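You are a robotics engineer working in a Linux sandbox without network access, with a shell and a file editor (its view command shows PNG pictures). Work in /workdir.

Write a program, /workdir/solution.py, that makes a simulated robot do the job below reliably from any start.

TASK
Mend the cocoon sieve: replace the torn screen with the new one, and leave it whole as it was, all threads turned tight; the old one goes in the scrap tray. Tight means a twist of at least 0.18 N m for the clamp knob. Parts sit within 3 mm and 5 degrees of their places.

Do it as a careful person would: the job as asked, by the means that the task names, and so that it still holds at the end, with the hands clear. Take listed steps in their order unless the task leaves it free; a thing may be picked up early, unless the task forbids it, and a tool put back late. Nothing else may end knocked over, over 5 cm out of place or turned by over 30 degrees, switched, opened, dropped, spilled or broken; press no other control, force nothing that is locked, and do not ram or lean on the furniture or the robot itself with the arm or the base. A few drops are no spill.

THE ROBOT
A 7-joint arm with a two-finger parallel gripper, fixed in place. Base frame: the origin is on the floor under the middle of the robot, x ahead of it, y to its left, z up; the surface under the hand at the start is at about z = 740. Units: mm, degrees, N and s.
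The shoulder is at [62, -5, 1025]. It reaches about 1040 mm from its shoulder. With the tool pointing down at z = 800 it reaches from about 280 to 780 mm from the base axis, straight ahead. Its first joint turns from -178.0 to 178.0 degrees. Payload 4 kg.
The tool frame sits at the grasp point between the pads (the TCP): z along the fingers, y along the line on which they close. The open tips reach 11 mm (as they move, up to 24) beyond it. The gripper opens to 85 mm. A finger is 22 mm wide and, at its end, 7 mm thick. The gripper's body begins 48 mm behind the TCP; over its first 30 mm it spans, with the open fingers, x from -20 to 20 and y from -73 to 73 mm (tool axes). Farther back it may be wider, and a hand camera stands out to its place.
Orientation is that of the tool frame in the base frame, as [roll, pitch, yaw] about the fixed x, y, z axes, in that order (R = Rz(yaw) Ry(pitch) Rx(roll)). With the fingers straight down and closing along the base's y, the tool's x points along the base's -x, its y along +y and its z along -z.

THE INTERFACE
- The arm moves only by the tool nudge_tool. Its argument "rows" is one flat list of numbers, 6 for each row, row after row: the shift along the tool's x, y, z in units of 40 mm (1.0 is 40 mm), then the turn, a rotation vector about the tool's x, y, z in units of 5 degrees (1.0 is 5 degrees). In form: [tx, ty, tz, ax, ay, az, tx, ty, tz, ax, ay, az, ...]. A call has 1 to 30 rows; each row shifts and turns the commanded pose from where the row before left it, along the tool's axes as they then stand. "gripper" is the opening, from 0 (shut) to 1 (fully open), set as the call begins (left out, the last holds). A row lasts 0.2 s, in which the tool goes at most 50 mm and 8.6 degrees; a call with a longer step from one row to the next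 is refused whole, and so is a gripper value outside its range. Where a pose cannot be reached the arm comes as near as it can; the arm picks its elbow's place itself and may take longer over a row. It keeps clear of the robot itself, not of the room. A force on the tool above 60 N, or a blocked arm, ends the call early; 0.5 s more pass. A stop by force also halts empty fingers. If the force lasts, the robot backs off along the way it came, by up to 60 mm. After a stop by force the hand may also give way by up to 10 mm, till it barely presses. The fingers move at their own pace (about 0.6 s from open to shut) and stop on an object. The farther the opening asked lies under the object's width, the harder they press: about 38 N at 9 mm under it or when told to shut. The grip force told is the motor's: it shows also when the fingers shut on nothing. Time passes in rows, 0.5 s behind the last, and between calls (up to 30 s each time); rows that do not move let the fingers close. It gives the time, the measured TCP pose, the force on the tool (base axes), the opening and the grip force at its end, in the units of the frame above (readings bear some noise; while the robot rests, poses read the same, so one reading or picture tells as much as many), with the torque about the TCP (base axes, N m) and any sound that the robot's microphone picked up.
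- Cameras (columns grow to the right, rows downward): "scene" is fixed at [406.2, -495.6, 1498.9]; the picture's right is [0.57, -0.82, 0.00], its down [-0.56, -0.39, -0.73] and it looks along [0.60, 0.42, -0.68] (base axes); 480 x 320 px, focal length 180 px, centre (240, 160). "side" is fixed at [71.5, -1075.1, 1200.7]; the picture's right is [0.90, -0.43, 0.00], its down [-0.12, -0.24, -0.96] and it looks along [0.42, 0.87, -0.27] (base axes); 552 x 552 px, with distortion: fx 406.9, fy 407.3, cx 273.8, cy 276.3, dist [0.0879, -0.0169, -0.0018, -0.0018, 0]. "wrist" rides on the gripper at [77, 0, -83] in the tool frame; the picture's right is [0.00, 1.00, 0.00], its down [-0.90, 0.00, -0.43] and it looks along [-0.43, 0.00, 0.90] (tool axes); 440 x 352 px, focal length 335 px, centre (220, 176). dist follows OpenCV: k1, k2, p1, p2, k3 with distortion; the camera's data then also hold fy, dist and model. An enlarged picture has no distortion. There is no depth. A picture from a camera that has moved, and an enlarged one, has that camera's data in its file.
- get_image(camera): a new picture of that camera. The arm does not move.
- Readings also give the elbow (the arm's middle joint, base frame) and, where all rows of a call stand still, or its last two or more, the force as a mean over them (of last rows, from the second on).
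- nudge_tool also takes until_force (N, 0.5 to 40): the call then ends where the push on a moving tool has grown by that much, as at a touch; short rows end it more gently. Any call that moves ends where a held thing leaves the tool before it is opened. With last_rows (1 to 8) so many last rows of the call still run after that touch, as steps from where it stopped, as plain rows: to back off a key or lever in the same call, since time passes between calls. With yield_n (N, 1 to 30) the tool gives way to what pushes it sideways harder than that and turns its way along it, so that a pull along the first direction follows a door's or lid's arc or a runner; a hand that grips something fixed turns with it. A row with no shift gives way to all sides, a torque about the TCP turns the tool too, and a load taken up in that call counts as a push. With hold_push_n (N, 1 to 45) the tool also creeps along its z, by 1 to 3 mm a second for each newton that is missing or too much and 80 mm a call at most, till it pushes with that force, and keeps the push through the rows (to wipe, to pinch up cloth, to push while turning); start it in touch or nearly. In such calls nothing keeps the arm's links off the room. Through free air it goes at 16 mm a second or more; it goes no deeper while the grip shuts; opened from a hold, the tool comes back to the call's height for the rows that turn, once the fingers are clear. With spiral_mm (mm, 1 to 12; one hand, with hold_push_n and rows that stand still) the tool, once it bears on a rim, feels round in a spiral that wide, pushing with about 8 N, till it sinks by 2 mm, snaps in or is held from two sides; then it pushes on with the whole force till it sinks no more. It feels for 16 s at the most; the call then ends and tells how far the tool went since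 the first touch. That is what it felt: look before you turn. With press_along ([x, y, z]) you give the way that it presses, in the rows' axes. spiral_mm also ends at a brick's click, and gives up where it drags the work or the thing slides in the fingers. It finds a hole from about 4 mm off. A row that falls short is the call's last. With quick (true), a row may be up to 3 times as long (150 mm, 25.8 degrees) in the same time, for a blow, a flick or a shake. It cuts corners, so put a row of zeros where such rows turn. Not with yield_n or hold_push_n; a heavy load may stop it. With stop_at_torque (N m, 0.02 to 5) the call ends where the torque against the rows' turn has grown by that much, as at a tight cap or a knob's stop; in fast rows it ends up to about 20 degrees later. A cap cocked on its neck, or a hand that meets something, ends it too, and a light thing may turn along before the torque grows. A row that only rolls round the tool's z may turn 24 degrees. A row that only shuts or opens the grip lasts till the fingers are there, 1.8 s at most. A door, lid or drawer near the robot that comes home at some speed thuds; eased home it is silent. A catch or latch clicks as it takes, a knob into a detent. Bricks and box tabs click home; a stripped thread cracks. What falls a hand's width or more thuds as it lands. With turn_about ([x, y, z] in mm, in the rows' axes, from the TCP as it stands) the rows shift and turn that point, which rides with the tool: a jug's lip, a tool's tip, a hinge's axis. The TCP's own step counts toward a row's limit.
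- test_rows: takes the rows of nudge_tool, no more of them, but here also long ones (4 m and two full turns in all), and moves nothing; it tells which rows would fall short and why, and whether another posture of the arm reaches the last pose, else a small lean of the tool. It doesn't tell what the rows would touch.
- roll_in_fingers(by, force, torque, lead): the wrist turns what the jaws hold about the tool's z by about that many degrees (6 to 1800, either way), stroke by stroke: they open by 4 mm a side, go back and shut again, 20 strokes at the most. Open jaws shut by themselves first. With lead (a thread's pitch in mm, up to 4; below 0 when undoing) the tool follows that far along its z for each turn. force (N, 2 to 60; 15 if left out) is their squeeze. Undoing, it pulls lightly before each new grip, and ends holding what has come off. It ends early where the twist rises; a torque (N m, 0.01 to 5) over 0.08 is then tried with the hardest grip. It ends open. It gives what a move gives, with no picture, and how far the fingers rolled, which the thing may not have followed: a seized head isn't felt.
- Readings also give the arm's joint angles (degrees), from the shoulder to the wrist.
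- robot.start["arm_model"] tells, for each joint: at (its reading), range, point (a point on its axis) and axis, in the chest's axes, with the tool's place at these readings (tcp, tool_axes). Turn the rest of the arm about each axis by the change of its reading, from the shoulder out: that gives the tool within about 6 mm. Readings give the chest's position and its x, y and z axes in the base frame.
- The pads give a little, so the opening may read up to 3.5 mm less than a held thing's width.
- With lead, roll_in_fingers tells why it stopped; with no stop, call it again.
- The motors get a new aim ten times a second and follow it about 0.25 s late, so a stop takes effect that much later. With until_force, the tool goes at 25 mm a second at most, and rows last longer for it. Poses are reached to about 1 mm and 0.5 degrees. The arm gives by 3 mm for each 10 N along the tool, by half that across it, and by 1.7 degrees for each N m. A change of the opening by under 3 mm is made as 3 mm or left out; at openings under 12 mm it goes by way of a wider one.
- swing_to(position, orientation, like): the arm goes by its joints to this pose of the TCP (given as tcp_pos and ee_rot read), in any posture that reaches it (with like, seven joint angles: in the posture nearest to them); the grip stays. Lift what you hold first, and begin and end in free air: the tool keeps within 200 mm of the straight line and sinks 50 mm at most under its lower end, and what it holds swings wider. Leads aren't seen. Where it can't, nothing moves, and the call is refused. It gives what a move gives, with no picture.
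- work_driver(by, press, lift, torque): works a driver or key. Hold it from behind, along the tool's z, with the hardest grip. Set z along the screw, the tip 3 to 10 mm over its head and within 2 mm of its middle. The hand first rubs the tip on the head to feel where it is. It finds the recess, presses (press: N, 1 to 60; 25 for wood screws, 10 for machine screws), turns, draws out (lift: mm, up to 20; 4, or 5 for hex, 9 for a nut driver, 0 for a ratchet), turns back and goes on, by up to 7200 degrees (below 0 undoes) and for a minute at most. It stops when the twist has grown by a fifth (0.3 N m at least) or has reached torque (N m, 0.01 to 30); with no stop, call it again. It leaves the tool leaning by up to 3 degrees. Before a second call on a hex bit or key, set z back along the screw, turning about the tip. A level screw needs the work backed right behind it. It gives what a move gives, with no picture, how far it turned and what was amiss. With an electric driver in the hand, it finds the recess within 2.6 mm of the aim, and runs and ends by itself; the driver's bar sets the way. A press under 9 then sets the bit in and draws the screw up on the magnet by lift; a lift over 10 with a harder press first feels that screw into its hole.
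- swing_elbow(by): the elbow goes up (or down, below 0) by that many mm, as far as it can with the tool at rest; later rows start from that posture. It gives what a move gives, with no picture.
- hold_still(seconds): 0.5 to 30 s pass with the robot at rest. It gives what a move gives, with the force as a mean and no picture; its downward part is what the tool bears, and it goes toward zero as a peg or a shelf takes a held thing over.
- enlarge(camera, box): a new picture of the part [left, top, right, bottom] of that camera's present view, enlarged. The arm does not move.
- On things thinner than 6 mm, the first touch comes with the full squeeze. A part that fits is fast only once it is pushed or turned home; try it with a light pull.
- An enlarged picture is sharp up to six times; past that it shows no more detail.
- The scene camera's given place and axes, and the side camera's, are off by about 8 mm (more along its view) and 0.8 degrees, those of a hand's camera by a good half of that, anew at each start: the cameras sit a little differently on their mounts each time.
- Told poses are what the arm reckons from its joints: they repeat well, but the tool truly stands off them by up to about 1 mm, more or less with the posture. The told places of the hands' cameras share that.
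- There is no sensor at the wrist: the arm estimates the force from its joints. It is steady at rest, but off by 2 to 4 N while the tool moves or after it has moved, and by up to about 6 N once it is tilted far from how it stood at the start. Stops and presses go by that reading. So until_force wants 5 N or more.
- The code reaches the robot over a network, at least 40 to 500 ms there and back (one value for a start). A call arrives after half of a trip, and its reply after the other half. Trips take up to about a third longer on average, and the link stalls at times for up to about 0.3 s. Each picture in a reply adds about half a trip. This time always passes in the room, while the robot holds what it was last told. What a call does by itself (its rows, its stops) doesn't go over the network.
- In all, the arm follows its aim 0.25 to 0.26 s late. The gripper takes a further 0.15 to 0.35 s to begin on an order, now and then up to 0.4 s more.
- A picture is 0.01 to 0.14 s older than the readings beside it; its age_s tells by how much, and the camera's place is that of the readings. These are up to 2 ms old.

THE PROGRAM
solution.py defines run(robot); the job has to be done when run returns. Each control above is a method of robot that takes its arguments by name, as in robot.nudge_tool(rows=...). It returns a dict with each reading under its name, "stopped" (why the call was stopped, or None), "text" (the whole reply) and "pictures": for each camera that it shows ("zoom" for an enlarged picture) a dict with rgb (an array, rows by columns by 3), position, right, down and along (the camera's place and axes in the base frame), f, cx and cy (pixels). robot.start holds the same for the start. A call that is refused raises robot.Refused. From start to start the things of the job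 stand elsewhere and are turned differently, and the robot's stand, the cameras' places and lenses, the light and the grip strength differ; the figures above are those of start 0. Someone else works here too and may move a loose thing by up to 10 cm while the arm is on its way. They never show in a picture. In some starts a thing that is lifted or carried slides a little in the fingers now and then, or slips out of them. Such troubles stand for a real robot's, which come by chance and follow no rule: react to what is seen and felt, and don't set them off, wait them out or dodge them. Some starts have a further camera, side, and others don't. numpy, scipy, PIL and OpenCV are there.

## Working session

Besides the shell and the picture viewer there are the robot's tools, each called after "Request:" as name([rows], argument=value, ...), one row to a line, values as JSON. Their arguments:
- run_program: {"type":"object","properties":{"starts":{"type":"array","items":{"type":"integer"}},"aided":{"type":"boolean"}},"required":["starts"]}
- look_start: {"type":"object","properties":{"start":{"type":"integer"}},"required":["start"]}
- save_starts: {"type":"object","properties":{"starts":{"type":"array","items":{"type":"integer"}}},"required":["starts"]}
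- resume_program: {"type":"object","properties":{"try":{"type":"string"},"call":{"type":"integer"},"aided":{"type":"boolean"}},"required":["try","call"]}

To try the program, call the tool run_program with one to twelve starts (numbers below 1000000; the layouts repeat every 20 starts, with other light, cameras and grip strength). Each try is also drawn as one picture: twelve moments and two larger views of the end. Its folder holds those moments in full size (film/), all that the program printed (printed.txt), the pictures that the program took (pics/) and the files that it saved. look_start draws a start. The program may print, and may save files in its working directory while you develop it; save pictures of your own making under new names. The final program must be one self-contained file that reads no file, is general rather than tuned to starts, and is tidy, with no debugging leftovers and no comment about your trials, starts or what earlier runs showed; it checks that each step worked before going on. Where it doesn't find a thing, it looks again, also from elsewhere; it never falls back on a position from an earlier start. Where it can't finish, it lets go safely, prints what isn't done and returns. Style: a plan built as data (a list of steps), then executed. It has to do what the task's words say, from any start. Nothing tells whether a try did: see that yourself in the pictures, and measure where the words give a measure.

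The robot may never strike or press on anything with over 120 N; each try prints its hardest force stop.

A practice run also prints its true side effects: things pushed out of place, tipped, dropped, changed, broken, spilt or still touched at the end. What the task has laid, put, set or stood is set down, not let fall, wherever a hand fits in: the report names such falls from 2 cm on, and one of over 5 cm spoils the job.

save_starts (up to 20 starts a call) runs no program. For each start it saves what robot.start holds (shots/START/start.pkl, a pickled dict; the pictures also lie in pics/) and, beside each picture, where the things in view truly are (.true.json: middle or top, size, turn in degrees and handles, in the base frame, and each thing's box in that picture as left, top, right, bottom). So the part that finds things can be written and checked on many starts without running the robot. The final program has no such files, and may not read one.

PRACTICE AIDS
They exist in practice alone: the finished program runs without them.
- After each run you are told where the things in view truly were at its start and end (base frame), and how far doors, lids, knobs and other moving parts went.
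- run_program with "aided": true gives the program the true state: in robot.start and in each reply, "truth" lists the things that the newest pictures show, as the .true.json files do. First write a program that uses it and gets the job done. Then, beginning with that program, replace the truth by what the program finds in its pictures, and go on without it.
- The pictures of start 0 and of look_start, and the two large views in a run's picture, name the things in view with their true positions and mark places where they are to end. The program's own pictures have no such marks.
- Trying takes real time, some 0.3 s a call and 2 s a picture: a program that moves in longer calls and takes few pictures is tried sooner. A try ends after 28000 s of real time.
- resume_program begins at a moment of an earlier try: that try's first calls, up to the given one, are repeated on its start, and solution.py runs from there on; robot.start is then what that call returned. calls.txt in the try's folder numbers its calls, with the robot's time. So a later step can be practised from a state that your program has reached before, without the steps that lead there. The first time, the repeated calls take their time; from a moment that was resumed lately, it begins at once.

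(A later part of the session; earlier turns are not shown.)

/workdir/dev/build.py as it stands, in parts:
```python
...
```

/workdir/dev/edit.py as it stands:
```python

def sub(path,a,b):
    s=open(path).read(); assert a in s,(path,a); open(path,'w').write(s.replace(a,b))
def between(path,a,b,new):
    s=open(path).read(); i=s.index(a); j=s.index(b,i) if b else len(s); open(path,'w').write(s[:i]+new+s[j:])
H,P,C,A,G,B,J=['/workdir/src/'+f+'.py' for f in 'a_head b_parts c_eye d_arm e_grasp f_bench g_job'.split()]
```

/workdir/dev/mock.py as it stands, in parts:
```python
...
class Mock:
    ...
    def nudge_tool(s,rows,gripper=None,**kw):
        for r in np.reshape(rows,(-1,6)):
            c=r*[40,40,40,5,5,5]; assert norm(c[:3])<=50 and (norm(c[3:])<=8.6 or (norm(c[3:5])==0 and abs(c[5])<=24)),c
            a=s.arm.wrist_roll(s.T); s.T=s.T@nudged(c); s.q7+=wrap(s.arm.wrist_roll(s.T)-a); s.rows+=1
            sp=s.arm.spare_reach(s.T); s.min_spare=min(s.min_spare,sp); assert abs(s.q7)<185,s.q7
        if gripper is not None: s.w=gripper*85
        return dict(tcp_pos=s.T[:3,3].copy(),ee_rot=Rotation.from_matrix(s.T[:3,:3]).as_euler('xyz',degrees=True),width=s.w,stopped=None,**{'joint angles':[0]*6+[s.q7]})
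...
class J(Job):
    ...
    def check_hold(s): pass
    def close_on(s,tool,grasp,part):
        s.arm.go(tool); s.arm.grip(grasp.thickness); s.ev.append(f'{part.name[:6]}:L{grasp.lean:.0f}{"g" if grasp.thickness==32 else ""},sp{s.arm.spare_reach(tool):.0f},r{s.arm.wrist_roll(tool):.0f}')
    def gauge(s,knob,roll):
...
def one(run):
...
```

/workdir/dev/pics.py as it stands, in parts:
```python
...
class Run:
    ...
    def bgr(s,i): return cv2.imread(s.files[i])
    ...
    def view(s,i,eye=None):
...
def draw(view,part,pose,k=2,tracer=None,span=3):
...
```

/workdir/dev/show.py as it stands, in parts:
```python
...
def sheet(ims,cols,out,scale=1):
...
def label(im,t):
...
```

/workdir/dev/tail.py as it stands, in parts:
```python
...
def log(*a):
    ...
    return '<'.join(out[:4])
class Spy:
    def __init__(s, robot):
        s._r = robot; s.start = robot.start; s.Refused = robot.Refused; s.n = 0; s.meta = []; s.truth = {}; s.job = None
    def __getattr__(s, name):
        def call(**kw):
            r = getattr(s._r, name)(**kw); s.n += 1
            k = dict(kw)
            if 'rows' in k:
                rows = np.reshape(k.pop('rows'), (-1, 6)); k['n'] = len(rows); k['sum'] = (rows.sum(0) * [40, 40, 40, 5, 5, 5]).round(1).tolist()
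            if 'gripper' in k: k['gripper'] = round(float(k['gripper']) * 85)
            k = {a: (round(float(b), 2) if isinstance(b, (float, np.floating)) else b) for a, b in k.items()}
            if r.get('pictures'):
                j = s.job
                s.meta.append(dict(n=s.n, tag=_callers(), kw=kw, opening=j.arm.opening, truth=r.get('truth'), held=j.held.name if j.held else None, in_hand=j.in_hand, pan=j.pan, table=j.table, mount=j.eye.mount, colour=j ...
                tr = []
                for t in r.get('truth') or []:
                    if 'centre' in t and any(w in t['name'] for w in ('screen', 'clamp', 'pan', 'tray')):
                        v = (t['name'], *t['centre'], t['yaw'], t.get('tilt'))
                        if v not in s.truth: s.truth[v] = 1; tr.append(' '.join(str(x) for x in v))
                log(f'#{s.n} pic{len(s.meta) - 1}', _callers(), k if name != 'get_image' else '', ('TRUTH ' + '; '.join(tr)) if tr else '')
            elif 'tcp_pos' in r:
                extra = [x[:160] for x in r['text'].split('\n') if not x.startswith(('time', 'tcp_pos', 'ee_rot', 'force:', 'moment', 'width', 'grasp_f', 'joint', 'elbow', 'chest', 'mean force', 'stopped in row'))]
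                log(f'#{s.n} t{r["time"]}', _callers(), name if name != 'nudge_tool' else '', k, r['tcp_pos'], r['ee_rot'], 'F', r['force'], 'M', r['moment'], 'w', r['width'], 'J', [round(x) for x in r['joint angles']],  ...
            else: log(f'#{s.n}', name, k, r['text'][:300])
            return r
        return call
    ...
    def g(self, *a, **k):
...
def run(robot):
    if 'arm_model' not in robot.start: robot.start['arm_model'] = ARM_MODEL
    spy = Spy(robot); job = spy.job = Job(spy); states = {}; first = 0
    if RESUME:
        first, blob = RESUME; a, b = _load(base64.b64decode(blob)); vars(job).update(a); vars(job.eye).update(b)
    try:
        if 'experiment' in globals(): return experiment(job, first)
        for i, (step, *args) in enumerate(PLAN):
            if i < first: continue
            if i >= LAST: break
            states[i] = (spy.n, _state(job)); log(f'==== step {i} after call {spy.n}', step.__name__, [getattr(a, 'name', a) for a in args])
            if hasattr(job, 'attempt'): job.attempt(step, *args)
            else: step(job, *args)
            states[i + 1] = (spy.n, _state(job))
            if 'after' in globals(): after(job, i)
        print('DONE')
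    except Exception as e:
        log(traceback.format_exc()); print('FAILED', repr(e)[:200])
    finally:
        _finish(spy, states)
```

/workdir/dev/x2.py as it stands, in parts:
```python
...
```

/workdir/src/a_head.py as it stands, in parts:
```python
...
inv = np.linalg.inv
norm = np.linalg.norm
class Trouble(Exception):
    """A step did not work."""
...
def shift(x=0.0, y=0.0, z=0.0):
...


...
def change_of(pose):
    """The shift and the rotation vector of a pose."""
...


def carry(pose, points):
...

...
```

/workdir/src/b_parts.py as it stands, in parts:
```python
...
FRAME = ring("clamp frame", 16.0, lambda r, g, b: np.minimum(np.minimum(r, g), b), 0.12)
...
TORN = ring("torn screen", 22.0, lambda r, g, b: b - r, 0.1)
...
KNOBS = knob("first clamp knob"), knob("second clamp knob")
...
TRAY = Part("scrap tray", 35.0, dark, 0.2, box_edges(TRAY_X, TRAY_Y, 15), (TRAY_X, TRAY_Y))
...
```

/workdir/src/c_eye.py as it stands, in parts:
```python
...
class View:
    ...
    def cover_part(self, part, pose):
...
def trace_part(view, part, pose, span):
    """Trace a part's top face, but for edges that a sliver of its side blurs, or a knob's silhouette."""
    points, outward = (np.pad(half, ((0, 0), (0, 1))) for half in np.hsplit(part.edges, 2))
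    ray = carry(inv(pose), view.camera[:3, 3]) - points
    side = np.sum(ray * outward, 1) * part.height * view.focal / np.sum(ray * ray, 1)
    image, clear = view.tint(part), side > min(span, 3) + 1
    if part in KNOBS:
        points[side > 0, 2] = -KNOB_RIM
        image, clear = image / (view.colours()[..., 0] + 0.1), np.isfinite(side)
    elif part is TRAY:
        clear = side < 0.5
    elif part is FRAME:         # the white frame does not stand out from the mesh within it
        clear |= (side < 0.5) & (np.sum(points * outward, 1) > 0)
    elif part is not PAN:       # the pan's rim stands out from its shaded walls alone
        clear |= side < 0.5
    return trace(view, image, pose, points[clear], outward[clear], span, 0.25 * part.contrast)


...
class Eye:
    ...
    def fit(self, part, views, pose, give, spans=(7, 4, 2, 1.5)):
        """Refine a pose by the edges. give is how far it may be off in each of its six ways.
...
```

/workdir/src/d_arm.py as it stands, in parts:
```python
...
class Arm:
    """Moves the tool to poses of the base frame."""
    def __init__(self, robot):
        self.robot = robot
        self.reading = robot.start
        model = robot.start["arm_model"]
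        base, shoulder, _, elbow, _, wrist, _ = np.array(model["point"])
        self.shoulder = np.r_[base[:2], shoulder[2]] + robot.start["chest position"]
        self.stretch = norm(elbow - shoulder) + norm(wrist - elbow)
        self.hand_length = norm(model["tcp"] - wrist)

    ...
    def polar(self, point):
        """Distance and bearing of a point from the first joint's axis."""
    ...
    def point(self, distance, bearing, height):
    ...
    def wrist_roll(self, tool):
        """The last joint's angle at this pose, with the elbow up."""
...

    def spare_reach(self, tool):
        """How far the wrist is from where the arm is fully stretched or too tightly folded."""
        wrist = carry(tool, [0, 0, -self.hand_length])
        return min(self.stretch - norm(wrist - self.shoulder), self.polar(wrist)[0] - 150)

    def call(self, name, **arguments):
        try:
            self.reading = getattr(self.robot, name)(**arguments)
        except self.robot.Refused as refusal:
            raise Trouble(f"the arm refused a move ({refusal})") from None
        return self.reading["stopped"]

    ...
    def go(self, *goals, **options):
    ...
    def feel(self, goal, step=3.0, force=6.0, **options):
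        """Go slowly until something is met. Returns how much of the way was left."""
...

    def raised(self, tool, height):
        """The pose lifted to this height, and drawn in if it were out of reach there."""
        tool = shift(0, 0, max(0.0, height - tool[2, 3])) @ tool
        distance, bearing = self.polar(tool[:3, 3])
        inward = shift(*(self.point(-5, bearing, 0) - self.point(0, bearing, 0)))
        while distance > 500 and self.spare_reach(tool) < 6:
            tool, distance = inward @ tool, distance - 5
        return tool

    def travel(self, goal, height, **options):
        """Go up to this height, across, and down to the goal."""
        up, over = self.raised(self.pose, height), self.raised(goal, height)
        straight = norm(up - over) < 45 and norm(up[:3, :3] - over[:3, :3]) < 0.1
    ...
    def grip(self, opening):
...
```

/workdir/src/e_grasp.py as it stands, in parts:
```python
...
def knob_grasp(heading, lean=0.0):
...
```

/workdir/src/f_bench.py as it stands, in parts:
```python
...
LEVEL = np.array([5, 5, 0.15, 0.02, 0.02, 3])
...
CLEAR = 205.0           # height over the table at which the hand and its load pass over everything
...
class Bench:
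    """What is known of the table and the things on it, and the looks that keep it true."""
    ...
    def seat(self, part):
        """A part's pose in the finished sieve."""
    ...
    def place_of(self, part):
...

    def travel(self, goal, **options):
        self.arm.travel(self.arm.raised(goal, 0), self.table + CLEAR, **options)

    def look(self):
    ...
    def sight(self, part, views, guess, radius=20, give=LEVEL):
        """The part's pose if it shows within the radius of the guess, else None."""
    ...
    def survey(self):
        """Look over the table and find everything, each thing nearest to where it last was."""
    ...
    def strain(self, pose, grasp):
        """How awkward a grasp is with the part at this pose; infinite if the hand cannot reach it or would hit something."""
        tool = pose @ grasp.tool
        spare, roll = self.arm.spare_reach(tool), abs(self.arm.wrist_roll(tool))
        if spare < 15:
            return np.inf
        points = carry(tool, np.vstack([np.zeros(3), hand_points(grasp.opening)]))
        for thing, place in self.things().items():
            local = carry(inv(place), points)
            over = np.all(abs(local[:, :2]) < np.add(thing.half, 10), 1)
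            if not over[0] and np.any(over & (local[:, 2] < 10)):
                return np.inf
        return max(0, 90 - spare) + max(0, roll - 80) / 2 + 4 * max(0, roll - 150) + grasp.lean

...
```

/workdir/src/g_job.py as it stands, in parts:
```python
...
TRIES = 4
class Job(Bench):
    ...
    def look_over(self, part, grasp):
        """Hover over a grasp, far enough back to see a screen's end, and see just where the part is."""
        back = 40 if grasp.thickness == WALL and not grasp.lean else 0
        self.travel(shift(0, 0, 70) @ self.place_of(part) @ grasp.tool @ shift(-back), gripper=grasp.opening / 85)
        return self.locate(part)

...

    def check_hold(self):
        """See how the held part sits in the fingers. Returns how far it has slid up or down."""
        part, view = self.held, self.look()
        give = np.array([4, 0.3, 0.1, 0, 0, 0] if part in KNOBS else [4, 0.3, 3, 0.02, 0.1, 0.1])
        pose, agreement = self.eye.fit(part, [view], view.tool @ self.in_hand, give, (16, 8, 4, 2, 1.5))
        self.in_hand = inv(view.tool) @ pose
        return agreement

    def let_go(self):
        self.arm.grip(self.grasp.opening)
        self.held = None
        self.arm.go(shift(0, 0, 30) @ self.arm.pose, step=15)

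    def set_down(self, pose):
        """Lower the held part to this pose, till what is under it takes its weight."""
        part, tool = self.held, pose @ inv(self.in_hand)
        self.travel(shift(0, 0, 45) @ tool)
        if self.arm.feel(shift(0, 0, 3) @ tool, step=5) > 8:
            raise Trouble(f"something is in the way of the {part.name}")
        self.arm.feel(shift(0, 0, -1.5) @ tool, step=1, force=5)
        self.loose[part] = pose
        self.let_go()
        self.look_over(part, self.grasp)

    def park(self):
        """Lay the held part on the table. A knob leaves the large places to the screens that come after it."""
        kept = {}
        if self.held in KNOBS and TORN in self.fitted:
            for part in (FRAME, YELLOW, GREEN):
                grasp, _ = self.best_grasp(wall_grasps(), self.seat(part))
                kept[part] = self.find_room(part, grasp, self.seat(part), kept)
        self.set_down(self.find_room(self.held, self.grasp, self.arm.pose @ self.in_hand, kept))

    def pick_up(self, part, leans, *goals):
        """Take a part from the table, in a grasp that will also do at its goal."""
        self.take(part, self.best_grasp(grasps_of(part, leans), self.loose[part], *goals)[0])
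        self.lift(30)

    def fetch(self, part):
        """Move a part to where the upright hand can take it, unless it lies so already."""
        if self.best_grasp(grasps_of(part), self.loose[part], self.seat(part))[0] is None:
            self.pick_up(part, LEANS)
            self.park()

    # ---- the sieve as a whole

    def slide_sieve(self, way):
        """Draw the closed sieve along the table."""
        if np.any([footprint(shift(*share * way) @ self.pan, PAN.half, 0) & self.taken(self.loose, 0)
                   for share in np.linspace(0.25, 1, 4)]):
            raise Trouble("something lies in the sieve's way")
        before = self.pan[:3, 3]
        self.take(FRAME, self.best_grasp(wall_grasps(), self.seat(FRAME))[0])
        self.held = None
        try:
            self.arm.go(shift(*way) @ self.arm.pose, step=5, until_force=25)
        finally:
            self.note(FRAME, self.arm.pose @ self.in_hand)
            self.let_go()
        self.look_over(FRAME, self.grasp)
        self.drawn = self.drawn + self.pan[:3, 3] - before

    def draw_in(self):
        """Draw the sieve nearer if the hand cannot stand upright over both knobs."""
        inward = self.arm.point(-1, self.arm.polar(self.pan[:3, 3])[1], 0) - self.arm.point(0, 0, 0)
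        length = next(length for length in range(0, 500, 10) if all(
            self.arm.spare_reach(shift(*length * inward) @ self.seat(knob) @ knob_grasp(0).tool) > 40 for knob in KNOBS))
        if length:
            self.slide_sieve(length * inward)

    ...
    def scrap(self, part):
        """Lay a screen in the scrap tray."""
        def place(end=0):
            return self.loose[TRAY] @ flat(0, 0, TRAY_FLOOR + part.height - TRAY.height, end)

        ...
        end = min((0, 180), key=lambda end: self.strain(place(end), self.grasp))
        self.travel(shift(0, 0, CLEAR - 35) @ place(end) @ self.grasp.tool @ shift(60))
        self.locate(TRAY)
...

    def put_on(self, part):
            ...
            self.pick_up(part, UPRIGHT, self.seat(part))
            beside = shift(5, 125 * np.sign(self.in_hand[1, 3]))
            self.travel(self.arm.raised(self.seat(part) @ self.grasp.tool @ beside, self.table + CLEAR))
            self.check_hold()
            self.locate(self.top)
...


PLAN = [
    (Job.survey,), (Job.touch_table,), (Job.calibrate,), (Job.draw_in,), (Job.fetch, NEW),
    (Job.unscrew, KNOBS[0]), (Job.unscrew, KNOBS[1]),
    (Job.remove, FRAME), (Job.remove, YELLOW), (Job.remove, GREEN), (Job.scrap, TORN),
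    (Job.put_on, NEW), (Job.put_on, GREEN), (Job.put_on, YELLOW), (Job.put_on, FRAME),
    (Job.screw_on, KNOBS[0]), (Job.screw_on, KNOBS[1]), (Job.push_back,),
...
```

Request:
run_program(starts=[51,41,53,45,42,47], aided=true)

```text
start 51: the program ran to its end; ended at 602 s after 237 calls; force stops 0; side effects: sv torn is still touched; picture: runs/012_start51/film.png
truly, at the start (base frame, mm): sieve pan middle [690.0, -298.0, 809.0], turned 177.0 degrees; new screen middle [846.0, -588.0, 751.0], turned -98.0 degrees; green screen middle [690.0, -298.0, 817.0], turned 177.0 degrees; yellow screen middle [690.0, -298.0, 839.0], turned 177.0 degrees; clamp frame middle [690.0, -298.0, 858.0], turned 177.0 degrees; clamp knob middle [783.0, -303.0, 873.0], turned 177.0 degrees; clamp knob middle [597.0, -292.0, 873.0], turned 177.0 degrees; torn screen middle [690.0, -298.0, 795.0], turned 177.0 degrees; scrap tray top [740.0, -1.0, 744.0], turned -111.0 degrees
truly, at the end (base frame, mm): sieve pan middle [589.0, -249.0, 809.0], turned 179.0 degrees; new screen middle [546.0, -492.0, 751.0], turned -113.0 degrees; green screen middle [571.0, 216.0, 751.0], turned 180.0 degrees; yellow screen middle [510.0, 60.0, 751.0], turned 180.0 degrees; clamp frame middle [475.0, -96.0, 748.0], turned 180.0 degrees; clamp knob middle [463.0, -384.0, 747.0], turned -64.0 degrees; clamp knob middle [402.0, -216.0, 747.0], turned 18.0 degrees; torn screen middle [764.0, 65.0, 924.0], turned -111.0 degrees; scrap tray top [740.0, -1.0, 744.0], turned -111.0 degrees; scrap tray middle [740.0, -1.0, 757.0], turned -111.0 degrees; small clay pot middle [935.0, 230.0, 768.0], turned -90.0 degrees; aerator leaflet middle [1039.0, -65.0, 873.0],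 turned -90.0 degrees; small clay pot middle [1010.0, 265.0, 768.0], turned -90.0 degrees; small clay pot middle [1085.0, 230.0, 768.0], turned -90.0 degrees
FAILED Trouble('the scrap tray is not where it should be')

start 41: the program ran to its end; ended at 85 s after 39 calls; force stops 0; side effects: none; picture: runs/012_start41/film.png
truly, at the start (base frame, mm): sieve pan middle [663.0, -157.0, 809.0], turned 173.0 degrees; new screen middle [738.0, -347.0, 751.0], turned -85.0 degrees; green screen middle [663.0, -157.0, 817.0], turned 173.0 degrees; yellow screen middle [663.0, -157.0, 839.0], turned 173.0 degrees; clamp frame middle [663.0, -157.0, 858.0], turned 173.0 degrees; clamp knob middle [755.0, -169.0, 873.0], turned 173.0 degrees; clamp knob middle [570.0, -145.0, 873.0], turned 173.0 degrees; torn screen middle [663.0, -157.0, 795.0], turned 173.0 degrees; scrap tray top [715.0, 128.0, 744.0], turned -85.0 degrees
truly, at the end (base frame, mm): sieve pan middle [663.0, -157.0, 809.0], turned 173.0 degrees; new screen middle [738.0, -347.0, 751.0], turned -85.0 degrees; green screen middle [663.0, -157.0, 817.0], turned 173.0 degrees; yellow screen middle [663.0, -157.0, 839.0], turned 173.0 degrees; clamp frame middle [663.0, -157.0, 858.0], turned 173.0 degrees; clamp knob middle [755.0, -169.0, 873.0], turned 173.0 degrees; clamp knob middle [570.0, -145.0, 873.0], turned 173.0 degrees; torn screen middle [663.0, -157.0, 795.0], turned 173.0 degrees; scrap tray top [715.0, 128.0, 744.0], turned -85.0 degrees; scrap tray middle [715.0, 128.0, 757.0], turned -85.0 degrees; aerator leaflet middle [989.0, 85.0, 873.0], turned -90.0 degrees; cocoon sieve leaflet middle [960.0, -387.0, 873.0], turned -91.0 degrees
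FAILED Trouble('the clamp frame is not where it should be')

start 53: the program ran to its end; ended at 452 s after 196 calls; force stops 0; side effects: sv torn is still touched; picture: runs/012_start53/film.png
truly, at the start (base frame, mm): sieve pan middle [339.0, 55.0, 809.0], turned -139.0 degrees; new screen middle [699.0, -376.0, 751.0], turned -93.0 degrees; green screen middle [339.0, 55.0, 817.0], turned -139.0 degrees; yellow screen middle [339.0, 55.0, 839.0], turned -139.0 degrees; clamp frame middle [339.0, 55.0, 858.0], turned -139.0 degrees; clamp knob middle [410.0, 116.0, 873.0], turned -139.0 degrees; clamp knob middle [269.0, -5.0, 873.0], turned -139.0 degrees; torn screen middle [339.0, 55.0, 795.0], turned -139.0 degrees; scrap tray top [614.0, -7.0, 744.0], turned -82.0 degrees
truly, at the end (base frame, mm): sieve pan middle [341.0, 56.0, 809.0], turned -139.0 degrees; new screen middle [699.0, -376.0, 751.0], turned -93.0 degrees; green screen middle [571.0, 276.0, 751.0], turned -125.0 degrees; yellow screen middle [330.0, 276.0, 751.0], turned -154.0 degrees; clamp frame middle [391.0, -132.0, 748.0], turned -154.0 degrees; clamp knob middle [475.0, 348.0, 747.0], turned 145.0 degrees; clamp knob middle [234.0, -167.0, 747.0], turned -130.0 degrees; torn screen middle [624.0, -74.0, 925.0], turned 99.0 degrees; scrap tray top [614.0, -7.0, 744.0], turned -82.0 degrees; scrap tray middle [614.0, -7.0, 757.0], turned -82.0 degrees; aerator leaflet middle [889.0, 35.0, 873.0], turned -90.0 degrees; cocoon sieve leaflet middle [889.0, -415.0, 873.0], turned -90.0 degrees
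FAILED Trouble('the scrap tray is not where it should be')

start 45: the program ran to its end; ended at 498 s after 209 calls; force stops 0; side effects: sv torn is still touched; picture: runs/012_start45/film.png
truly, at the start (base frame, mm): sieve pan middle [460.0, -119.0, 809.0], turned -172.0 degrees; new screen middle [693.0, -477.0, 751.0], turned -91.0 degrees; green screen middle [460.0, -119.0, 817.0], turned -172.0 degrees; yellow screen middle [460.0, -119.0, 839.0], turned -172.0 degrees; clamp frame middle [460.0, -119.0, 858.0], turned -172.0 degrees; clamp knob middle [552.0, -107.0, 873.0], turned -172.0 degrees; clamp knob middle [368.0, -132.0, 873.0], turned -172.0 degrees; torn screen middle [460.0, -119.0, 795.0], turned -172.0 degrees; scrap tray top [683.0, -14.0, 744.0], turned -89.0 degrees
truly, at the end (base frame, mm): sieve pan middle [458.0, -119.0, 809.0], turned -173.0 degrees; new screen middle [559.0, -373.0, 751.0], turned -121.0 degrees; green screen middle [414.0, 216.0, 751.0], turned -172.0 degrees; yellow screen middle [355.0, -300.0, 751.0], turned 172.0 degrees; clamp frame middle [451.0, 72.0, 748.0], turned -172.0 degrees; clamp knob middle [631.0, -203.0, 747.0], turned 44.0 degrees; clamp knob middle [283.0, -132.0, 747.0], turned -100.0 degrees; torn screen middle [681.0, 42.0, 924.0], turned -90.0 degrees; scrap tray top [683.0, -14.0, 744.0], turned -89.0 degrees; scrap tray middle [683.0, -14.0, 757.0], turned -89.0 degrees; small clay pot middle [785.0, 230.0, 768.0], turned -90.0 degrees; aerator leaflet middle [889.0, -65.0, 873.0], turned -90.0 degrees; small clay pot middle [860.0, 265.0, 768.0], turned -90.0 degrees
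FAILED Trouble('the scrap tray is not where it should be')

start 42: the program ran to its end; ended at 520 s after 209 calls; force stops 0; side effects: sv torn is still touched; picture: runs/012_start42/film.png
truly, at the start (base frame, mm): sieve pan middle [543.0, -275.0, 809.0], turned -164.0 degrees; new screen middle [744.0, -567.0, 751.0], turned -98.0 degrees; green screen middle [543.0, -275.0, 817.0], turned -164.0 degrees; yellow screen middle [543.0, -275.0, 839.0], turned -164.0 degrees; clamp frame middle [543.0, -275.0, 858.0], turned -164.0 degrees; clamp knob middle [632.0, -250.0, 873.0], turned -164.0 degrees; clamp knob middle [453.0, -300.0, 873.0], turned -164.0 degrees; torn screen middle [543.0, -275.0, 795.0], turned -164.0 degrees; scrap tray top [653.0, 71.0, 744.0], turned -108.0 degrees
truly, at the end (base frame, mm): sieve pan middle [541.0, -275.0, 809.0], turned -164.0 degrees; new screen middle [500.0, -541.0, 751.0], turned -113.0 degrees; green screen middle [379.0, 12.0, 751.0], turned -149.0 degrees; yellow screen middle [342.0, -386.0, 751.0], turned 106.0 degrees; clamp frame middle [426.0, -133.0, 748.0], turned -149.0 degrees; clamp knob middle [666.0, -145.0, 747.0], turned 116.0 degrees; clamp knob middle [283.0, -205.0, 747.0], turned 19.0 degrees; torn screen middle [670.0, 129.0, 925.0], turned -108.0 degrees; scrap tray top [653.0, 71.0, 744.0], turned -108.0 degrees; scrap tray middle [653.0, 71.0, 757.0], turned -108.0 degrees; small clay pot middle [835.0, 280.0, 768.0], turned -90.0 degrees; small clay pot middle [910.0, 315.0, 768.0], turned -90.0 degrees; aerator leaflet middle [939.0, -15.0, 873.0], turned -90.0 degrees
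FAILED Trouble('the scrap tray is not where it should be')

start 47: the program ran to its end; ended at 480 s after 209 calls; force stops 0; side effects: sv torn is still touched; picture: runs/012_start47/film.png
truly, at the start (base frame, mm): sieve pan middle [563.0, 51.0, 809.0], turned -171.0 degrees; new screen middle [814.0, -463.0, 751.0], turned -97.0 degrees; green screen middle [563.0, 51.0, 817.0], turned -171.0 degrees; yellow screen middle [563.0, 51.0, 839.0], turned -171.0 degrees; clamp frame middle [563.0, 51.0, 858.0], turned -171.0 degrees; clamp knob middle [655.0, 66.0, 873.0], turned -171.0 degrees; clamp knob middle [471.0, 37.0, 873.0], turned -171.0 degrees; torn screen middle [563.0, 51.0, 795.0], turned -171.0 degrees; scrap tray top [800.0, 102.0, 744.0], turned -86.0 degrees
truly, at the end (base frame, mm): sieve pan middle [562.0, 50.0, 809.0], turned -170.0 degrees; new screen middle [654.0, -349.0, 751.0], turned -127.0 degrees; green screen middle [498.0, 360.0, 751.0], turned -170.0 degrees; yellow screen middle [559.0, -120.0, 751.0], turned -171.0 degrees; clamp frame middle [534.0, 216.0, 748.0], turned -170.0 degrees; clamp knob middle [714.0, -96.0, 747.0], turned 96.0 degrees; clamp knob middle [390.0, 13.0, 747.0], turned -22.0 degrees; torn screen middle [778.0, 150.0, 924.0], turned -87.0 degrees; scrap tray top [800.0, 102.0, 744.0], turned -86.0 degrees; scrap tray middle [800.0, 102.0, 757.0], turned -86.0 degrees; aerator leaflet middle [1039.0, 85.0, 873.0], turned -90.0 degrees; small clay pot middle [935.0, 380.0, 768.0], turned -90.0 degrees; small clay pot middle [1010.0, 415.0, 768.0], turned -90.0 degrees
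FAILED Trouble('the scrap tray is not where it should be')
```

```bash
cd /workdir/dev; for s in 51 53 45 42 47 41; do grep 'spot\|fit' ../runs/012_start$s/log.txt | tail -2; done; cat > t8.py <<'E'
from pics import *
ims=[]
for r in ('012_start51','012_start53','012_start45','012_start42','012_start47'):
    R=Run(r);i=len(R.M)-1;v=R.view(i);m=R.M[i];v.cover_part(TORN,v.tool@m['in_hand'])
    ims.append(label(draw(v,TRAY,m['loose']['scrap tray'],2,span=7),r))
R=Run('012_start41');i=len(R.M)-1;v=R.view(i);m=R.M[i];ims.append(draw(v,FRAME,m['pan']@shift(0,0,126),2))
sheet(ims,3,'/workdir/v.png',0.65)
E
python3 t8.py; grep 'fit \(clamp\|yel\|gre\|torn\|new\)' ../runs/012_start*/log.txt | awk '{print $3, $NF}' | sort | awk '{a[$1]=a[$1]" "$2} END{for(k in a)print k,a[k]}' | cut -c1-700
```

```text
      spot scrap tray [737.47  -3.53 774.4 ] yaw 69.00 tilt [0. 0.] s 0.24
      fit scrap tray [738.6   -3.95 774.4 ] yaw 69.53 tilt [-0. -0.] q 0.00
      spot scrap tray [613.47 -17.53 774.5 ] yaw 99.00 tilt [0. 0.] s 0.18
      fit scrap tray [615.76 -17.21 774.5 ] yaw 97.90 tilt [-0. -0.] q 0.00
      spot scrap tray [685.47 -11.53 774.8 ] yaw 93.00 tilt [0. 0.] s 0.26
      fit scrap tray [683.28 -11.58 774.8 ] yaw 91.33 tilt [0. 0.] q 0.00
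      spot scrap tray [653.47  74.47 774.6 ] yaw 72.00 tilt [0. 0.] s 0.25
      fit scrap tray [654.24  74.23 774.6 ] yaw 72.63 tilt [-0. -0.] q 0.00
      spot scrap tray [799.47 102.47 774.7 ] yaw 93.00 tilt [0. 0.] s 0.25
      fit scrap tray [799.73 102.49 774.7 ] yaw 93.97 tilt [-0. -0.] q 0.00
      spot clamp frame [ 647.39 -153.45  866.3 ] yaw -7.41 tilt [0. 0.] s 0.33
      fit clamp frame [ 647.33 -153.94  866.12] yaw -7.45 tilt [ 0. -0.] q 0.00
torn  0.84 0.98 1.00 1.00 1.00
new  0.98 1.00 1.00 1.00 1.00 1.00 1.00 1.00
yellow  0.99 1.00 1.00 1.00 1.00 1.00 1.00 1.00 1.00 1.00
clamp  0.00 0.67 0.74 0.74 0.74 0.74 0.75 0.75 0.76 0.76 0.76 0.77 0.77 0.77 0.77 0.77 0.77 0.78 0.78 0.78 0.78 0.78 0.78 0.78 0.78 0.79 0.79 0.79 0.79 0.79 0.79 0.79 0.79 0.79 0.79 0.80 0.80 0.80 0.80 0.80 0.80 0.82 0.82 0.83 0.83 0.83 0.83 0.83 0.83 0.83 0.83 0.83 0.83 0.83 0.84 0.84 0.84 0.84 0.84 0.84 0.84 0.84 0.84 0.85 0.85 0.85 0.85 0.85 0.85 0.85 0.85 0.85 0.86 0.86 0.86 0.86 0.86 0.86 0.86 0.86 0.86 0.87 0.87 0.87 0.87 0.87 0.87 0.87 0.87 0.87 0.87 0.87 0.88 0.89 0.89 0.89 0.91 0.97 1.00 1.00 1.00 1.00 1.00 1.00 1.00 1.00 1.00 1.00 1.00
green  1.00 1.00 1.00 1.00 1.00 1.00 1.00 1.00 1.00 1.00
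```

View /workdir/v.png

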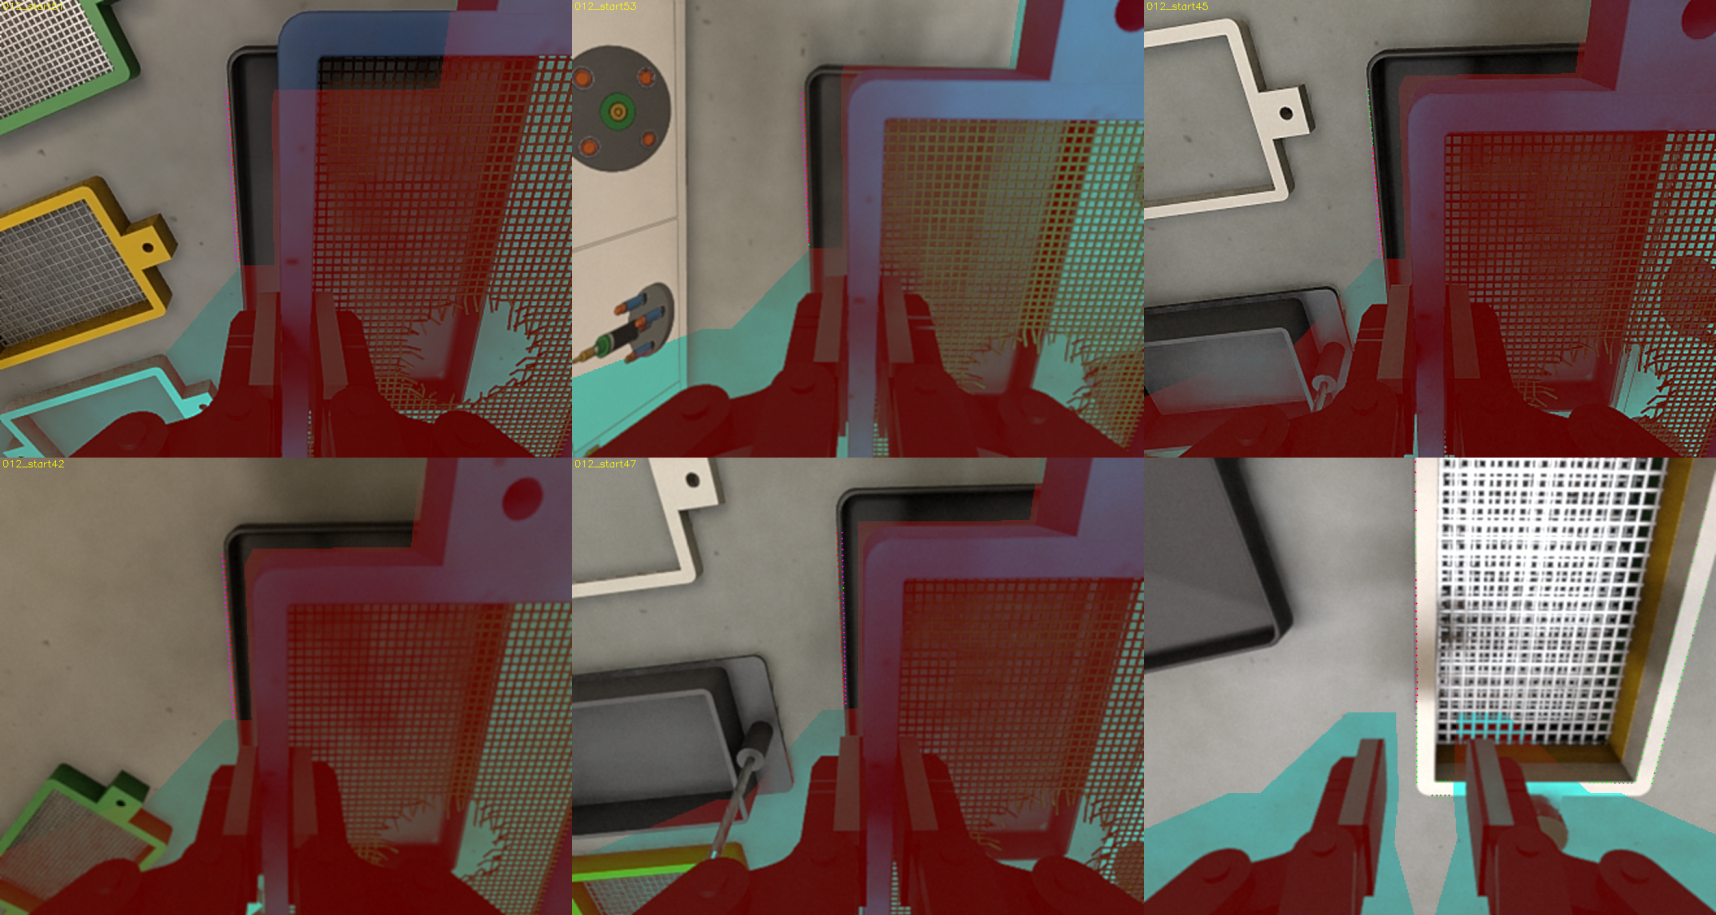

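```bash
cd /workdir/dev; awk '/step 10/,/Traceback/' ../runs/012_start51/log.txt | cut -c1-290;  awk '/step 3/,/step 5/' ../runs/012_start51/log.txt | cut -c1-290 | grep -v ' t[0-9.]* \(travel\|let_go\|close_on\)'; python3 - <<'E'
from pics import *
R=Run('012_start51');n=len(R.M)
m=R.M[n-2];sheet([draw(R.view(n-2),TORN,m['pan']@shift(0,0,66),2),cv2.resize(R.bgr(n-1),None,fx=2,fy=2)],2,'/workdir/v.png',0.8)
E
```

```text
==== step 10 after call 229 scrap ['torn screen']
#230 t586.1 travel<look_over<take<take_off  {'gripper': 24, 'n': 18, 'sum': [24.6, 464.6, -43.0, 0.1, -0.2, -0.7]} [569.3, -197.2, 884.9] [-179.7, 0.4, -0.3] F [0.7, -0.7, -0.2] M [0.01, 0.24, -0.06] w 24.0 J [-47, 51, -52, 77, 40, 72, -8]  
#231 pic45 look<locate<look_over<take  
      spot torn screen [ 569.59 -248.94  805.4 ] yaw -0.31 tilt [0. 0.] s 0.35
      fit torn screen [ 570.7  -249.07  805.18] yaw -0.40 tilt [ 0. -0.] q 0.84
#232 t588.2 close_on<take<take_off<scrap  {'n': 3, 'sum': [20.0, 1.1, 48.6, -0.3, 0.4, 0.1]} [588.5, -198.4, 835.7] [180.0, 0.0, -0.2] F [-1.7, 0.6, 1.1] M [-0.3, -0.19, 0.03] w 24.0 J [-44, 56, -49, 76, 43, 67, -9]  
#233 t590.5 close_on<take<take_off<scrap  {'until_force': 6.0, 'n': 7, 'sum': [0.5, -0.2, 19.5, 0.0, 0.0, 0.2]} [589.2, -198.4, 816.1] [179.9, -0.1, -0.3] F [-0.9, -0.5, 1.0] M [0.05, -0.08, -0.02] w 24.0 J [-44, 57, -49, 77, 44, 65, -10]  
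#234 t592.0 close_on<take<take_off<scrap  {'gripper': 0, 'n': 1, 'sum': [0.0, 0.0, 0.0, 0.0, 0.0, 0.0]} [589.2, -198.5, 816.5] [179.9, -0.1, -0.3] F [-2.1, -1.2, -0.1] M [0.14, -0.23, -0.09] w 8.0 J [-44, 57, -49, 77, 44, 65, -10]  
#235 t597.1 lift<take_off<scrap  {'until_force': 8, 'n': 21, 'sum': [0.2, 0.2, -102.0, 0.0, 0.0, 0.0]} [589.7, -197.9, 918.5] [179.9, -0.1, -0.2] F [-0.9, -1.4, -1.3] M [0.12, -0.1, -0.18] w 8.0 J [-44, 50, -52, 70, 39, 77, -5]  
#236 t600.8 travel<scrap  {'n': 10, 'sum': [252.8, -175.0, -27.7, 0.2, 0.0, -69.2]} [716.5, 83.4, 945.7] [179.9, 0.2, 68.4] F [-2.3, -0.7, -1.4] M [0.07, -0.15, -0.2] w 8.0 J [-5, 63, -57, 34, 49, 96, 45]  
#237 pic46 look<locate<scrap  TRUTH torn screen 765.0 65.0 924.0 -111.0 0
      spot scrap tray [737.47  -3.53 774.4 ] yaw 69.00 tilt [0. 0.] s 0.24
      fit scrap tray [738.6   -3.95 774.4 ] yaw 69.53 tilt [-0. -0.] q 0.00
Traceback (most recent call last):
==== step 3 after call 55 draw_in []
#57 pic25 look<locate<look_over<take  
      spot clamp frame [ 690.64 -297.21  865.4 ] yaw -3.20 tilt [0. 0.] s 0.32
      fit clamp frame [ 690.42 -297.94  865.19] yaw -3.27 tilt [ 0.01 -0.  ] q 1.00
#61 t134.9 slide_sieve<draw_in  {'until_force': 25, 'n': 25, 'sum': [-111.3, -44.9, -0.4, 0.0, 0.0, 0.0]} [607.6, -198.4, 876.3] [179.5, -0.4, -2.0] F [6.9, -5.5, -0.5] M [0.59, -0.24, 0.6] w 8.3 J [-11, 45, 16, 72, -13, 64, 27]  
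#65 pic26 look<locate<look_over<slide_sieve  TRUTH sieve pan 589.0 -249.0 809.0 179.0 0; green screen 589.0 -249.0 817.0 179.0 0; yellow screen 589.0 -249.0 839.0 179.0 0; clamp frame 589.0 -249.0 858.0 179.0 0; clamp knob 682.0 -251.0 873.0 179.0 0; clamp knob 496.0 -248.0 873.0 179.0 0; 
      spot clamp frame [ 588.79 -248.5   865.4 ] yaw 1.00 tilt [0. 0.] s 0.32
      fit clamp frame [ 589.62 -249.3   865.3 ] yaw -0.88 tilt [ 0.01 -0.  ] q 1.00
==== step 4 after call 65 fetch ['new screen']
#67 pic27 look<locate<look_over<take  
      spot new screen [ 845.35 -587.65  761.4 ] yaw 81.00 tilt [0. 0.] s 0.25
      fit new screen [ 845.33 -588.06  761.32] yaw 82.47 tilt [0. 0.] q 1.00
#71 t152.1 lift<pick_up<fetch  {'until_force': 8, 'n': 6, 'sum': [27.2, 0.0, -12.7, 0.0, 0.0, 0.0]} [843.7, -497.9, 797.3] [-179.9, -65.0, -7.7] F [-1.2, -1.2, -0.2] M [-0.05, -0.13, 0.15] w 32.0 J [-52, 86, -38, 39, -46, 17, 97]  
#73 t163.5 set_down<park<fetch  {'until_force': 6.0, 'n': 9, 'sum': [-38.0, -1.7, 17.6, -0.3, 0.1, 0.2]} [567.8, -405.3, 770.3] [-179.9, -65.2, -22.8] F [-1.6, -1.6, 2.3] M [0.0, 0.22, 0.39] w 32.0 J [-93, 98, -70, 113, -5, -44, 94]  
#74 t165.3 set_down<park<fetch  {'until_force': 5, 'n': 5, 'sum': [-4.4, 0.4, 2.0, 0.1, -0.2, -0.1]} [567.8, -406.1, 767.1] [179.8, -65.0, -22.5] F [-2.6, -0.6, 6.3] M [0.0, 0.37, 0.27] w 32.0 J [-93, 98, -70, 113, -5, -44, 94]  
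#78 pic28 look<locate<look_over<set_down  TRUTH new screen 546.0 -492.0 751.0 -113.0 0
      spot new screen [ 546.35 -493.65  761.4 ] yaw 67.39 tilt [0. 0.] s 0.25
      fit new screen [ 545.87 -492.65  761.31] yaw 67.32 tilt [-0.  0.] q 0.98
==== step 5 after call 78 unscrew ['first clamp knob']
```

View /workdir/v.png

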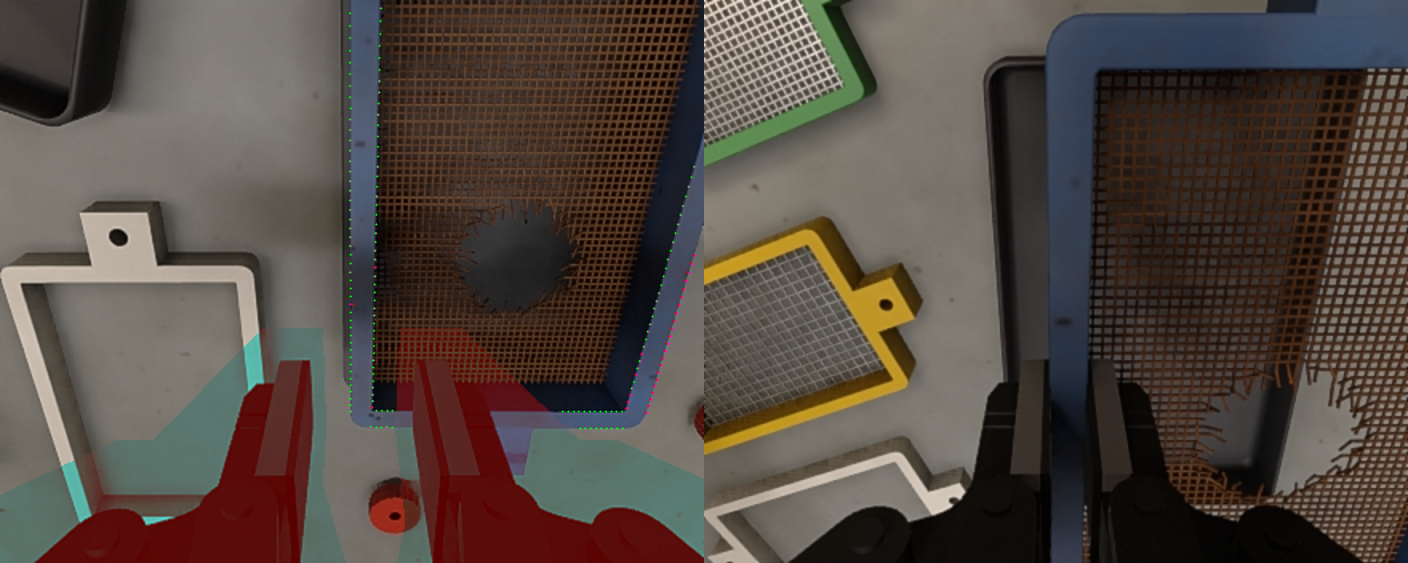

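```bash
cd /workdir/dev; python3 - <<'E'
from edit import *
sub(C,'''    elif part is TRAY:
        clear = side < 0.5
''','''    elif part is TRAY:
        points[side > 0, 2] = -part.height
        clear = np.isfinite(side)
''')
sub(C,"or a knob's silhouette","or else its silhouette")
sub(J,"back = 40 if","back = 90 if")
sub(A,'''        self.stretch = norm(elbow - shoulder) + norm(wrist - elbow)
''','''        upper, lower, bend = norm(elbow - shoulder), norm(wrist - elbow), np.radians(model["range"][3][1])
        self.stretched, self.folded = upper + lower, np.hypot(upper + lower * np.cos(bend), lower * np.sin(bend))
''')
between(A,"    def spare_reach(","    def call(",'''    def leeway(self, tool):
        """How far the wrist can still go out from the shoulder, and in toward it."""
        wrist = carry(tool, [0, 0, -self.hand_length])
        reach = norm(wrist - self.shoulder)
        return self.stretched - reach, min(reach - self.folded, self.polar(wrist)[0] - 130)

''')
between(A,"    def raised(","    def travel(",'''    def raised(self, tool, height):
        """The pose lifted to this height, and moved in or out if it were beyond reach there."""
        tool = shift(0, 0, max(0.0, height - tool[2, 3])) @ tool
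        bearing = self.polar(tool[:3, 3])[1]
        outward = self.point(5, bearing, 0) - self.point(0, bearing, 0)
        for _ in range(60):
            out, back = self.leeway(tool)
            if min(out, back) < 6:
                tool = shift(*np.sign(out - back) * outward) @ tool
        return tool

''')
sub(B,'''        spare, roll = self.arm.spare_reach(tool), abs(self.arm.wrist_roll(tool))
''','''        spare, roll = min(np.multiply(self.arm.leeway(tool), (1, 2))), abs(self.arm.wrist_roll(tool))
''')
sub(J,"self.arm.spare_reach(shift(*length * inward) @ self.seat(knob) @ knob_grasp(0).tool) > 40","self.arm.leeway(shift(*length * inward) @ self.seat(knob) @ knob_grasp(0).tool)[0] > 40")
sub('mock.py',"s.arm.spare_reach(s.T)","min(s.arm.leeway(s.T))")
sub('mock.py',"s.arm.spare_reach(tool)","min(s.arm.leeway(tool))")
E
cat > t8.py <<'E'
from pics import *
ims=[]
for r in ('012_start51','012_start53','012_start45','012_start42','012_start47'):
    R=Run(r);i=len(R.M)-1;v=R.view(i);m=R.M[i];v.cover_part(TORN,v.tool@m['in_hand'])
    b=Bench.__new__(Bench);b.eye=v.eye;g=m['loose']['scrap tray']
    p=b.sight(TRAY,[v],g);print(r,g[:2,3],None if p is None else (p[:2,3],v.eye.fit(TRAY,[v],p,LEVEL)[1]))
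E
python3 t8.py; python3 mock.py 009_start20 010_start32 010_start33 010_start31 009_start24| cut -c1-300; python3 - <<'E'
from mock import *
a=Arm(Mock('009_start20'));print(a.stretched,a.folded,a.hand_length)
E
```

```text
012_start51 [735.  -6.] (array([737.23,  -7.26]), np.float64(0.6486486486486487))
012_start53 [615. -12.] None
012_start45 [681. -18.] (array([683.33, -14.59]), np.float64(1.0))
012_start42 [651.  72.] (array([652.78,  69.72]), np.float64(1.0))
012_start47 [801.  96.] (array([799.76, 101.71]), np.float64(1.0))
009_start20 ok drawn 0 rows 1379 minspare 9 cpu 1.7 clamp :L0,sp117,r12 yellow:L0,sp110,r12 green :L0,sp101,r12 torn s:L0,sp94,r12 new sc:L0,sp100,r126 green :L0,sp118,r-16 yellow:L0,sp83,r46 clamp :L0,sp143,r-17
010_start32 ok drawn 0 rows 1400 minspare 8 cpu 1.4 clamp :L0,sp71,r55 yellow:L0,sp63,r55 green :L0,sp53,r55 torn s:L0,sp128,r64 new sc:L0,sp31,r123 green :L0,sp92,r91 yellow:L0,sp207,r24 clamp :L0,sp160,r76
010_start33 ok drawn 0 rows 1397 minspare 8 cpu 1.5 clamp :L0,sp81,r16 yellow:L0,sp73,r16 green :L0,sp64,r16 torn s:L0,sp55,r16 new sc:L0,sp49,r118 green :L0,sp183,r67 yellow:L0,sp221,r4 clamp :L0,sp69,r52
010_start31 ok drawn 110 rows 1574 minspare -5 cpu 3.2 clamp :L0,sp25,r18 new sc:L65g,sp46,r26 clamp :L0,sp131,r17 yellow:L0,sp135,r17 green :L0,sp140,r17 torn s:L0,sp144,r17 new sc:L0,sp95,r116 green :L0,sp117,r-31 yellow:L0,sp231,r-19 clamp :L0,sp196,r1 clamp :L0,sp131,r17
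009_start24 ok drawn 0 rows 1371 minspare 7 cpu 1.5 clamp :L0,sp163,r-28 yellow:L0,sp167,r-28 green :L0,sp172,r-28 torn s:L0,sp177,r-28 new sc:L0,sp31,r104 green :L0,sp223,r9 yellow:L0,sp140,r-49 clamp :L0,sp235,r-9
735.227624748602 243.1835231347172 309.50006462034867
```

```bash
cd /workdir/dev; python3 - <<'E'
from edit import *
between(J,"    def check_hold(self):","    def let_go(self):",'''    def check_hold(self):
        """See just how the held part sits in the fingers."""
        part, view = self.held, self.look()
        give = np.array([4, 0.3, 0.1, 0, 0, 0] if part in KNOBS else [4, 0.3, 3, 0.02, 0.1, 0.1])
        pose, agreement = self.eye.fit(part, [view], view.tool @ self.in_hand, give, (16, 8, 4, 2, 1.5))
        slide = change_of(inv(view.tool @ self.in_hand) @ pose)
        if agreement < 0.55 or norm(slide[:3]) > 2.5:
            raise Trouble(f"the {part.name} has slid in the fingers")
        self.in_hand = inv(view.tool) @ pose

    def beside(self, tool, forward, aside):
        """A pose from which the camera sees past the held screen what lies under the given one."""
        return self.arm.raised(tool @ shift(forward, aside * np.sign(self.in_hand[1, 3])), self.table + CLEAR)

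''')
sub(J,"self.travel(shift(0, 0, CLEAR - 35) @ place(end) @ self.grasp.tool @ shift(60))","self.travel(self.beside(place(end) @ self.grasp.tool, 70, 80))")
sub(J,'''            beside = shift(5, 125 * np.sign(self.in_hand[1, 3]))
            self.travel(self.arm.raised(self.seat(part) @ self.grasp.tool @ beside, self.table + CLEAR))
''','''            self.travel(self.beside(self.seat(part) @ self.grasp.tool, 5, 125))
''')
sub(J,'''step=5) > 8:
            raise Trouble(f"something is in the way of the {part.name}")
        self.arm.feel(shift(0, 0, -1.5) @ tool, step=1, force=5)
''','''step=5) > 18:
            raise Trouble(f"something is in the way of the {part.name}")
        if not self.arm.reading["stopped"]:
            self.arm.feel(shift(0, 0, -1.5) @ tool, step=1, force=5)
''')
sub(A,'''        self.reading = robot.start
''','''        self.reading = robot.start
''')
sub(J,'''        self.look_over(part, self.grasp)


PLAN''','''        self.look_over(part, self.grasp)

    # ---- mishaps

    def is_seated(self, part):
        try:
            self.gauge(part, 90) if part in KNOBS else self.look_over(part, self.grasp)
        except Trouble:
            return False
        return True

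    def free_hand(self):
        """Lay down what the hand still holds, or find out whether what it lost lies on its seat."""
        part = self.held
        if part is None:
            if self.arm.reading["grasp_force"] > 1:
                self.arm.grip(min(self.arm.opening + 16, 85))
        elif abs(self.arm.grip(0) - self.grasp.thickness) > 4:
            last = self.arm.pose @ self.in_hand
            self.held = None
            self.fitted = [other for other in self.fitted if other is not part]
            self.loose.pop(part, None)
            if norm((last - self.seat(part))[:2, 3]) < 15 and self.is_seated(part):
                self.fitted.append(part)
            else:
                self.loose[part] = last
        elif part in self.fitted or part in self.loose:
            self.arm.feel(shift(0, 0, -1.5) @ self.place_of(part) @ inv(self.in_hand))
            self.let_go()
        else:
            self.arm.go(self.arm.raised(self.arm.pose, self.table + CLEAR), step=5, until_force=15)
            self.park()

    def attempt(self, step, *arguments):
        """Do a step. After a mishap, free the hand, look over the table and go at it again."""
        for count in range(TRIES):
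            try:
                if count:
                    self.free_hand()
                    self.survey()
                step(self, *arguments)
                return True
            except Trouble as trouble:
                print(f"Trouble: {trouble}.")
        return False


PLAN''')
sub('tail.py',"if hasattr(job, 'attempt'): job.attempt(step, *args)\n            else: step(job, *args)","if not job.attempt(step, *args): raise Trouble('gave up at step %d' % i)")
sub('tail.py',"class Spy:","""_ti = Exception.__init__
def _tinit(self, *a): _ti(self, *a); log('!!!! TROUBLE', *a)
Trouble.__init__ = _tinit
class Spy:""")
E
python3 mock.py 009_start20 | cut -c1-100; cd ..;  python3 dev/build.py --extra dev/x2.py
```

```text
009_start20 ok drawn 0 rows 1382 minspare 9 cpu 1.0 clamp :L0,sp117,r12 yellow:L0,sp110,r12 green :L
```

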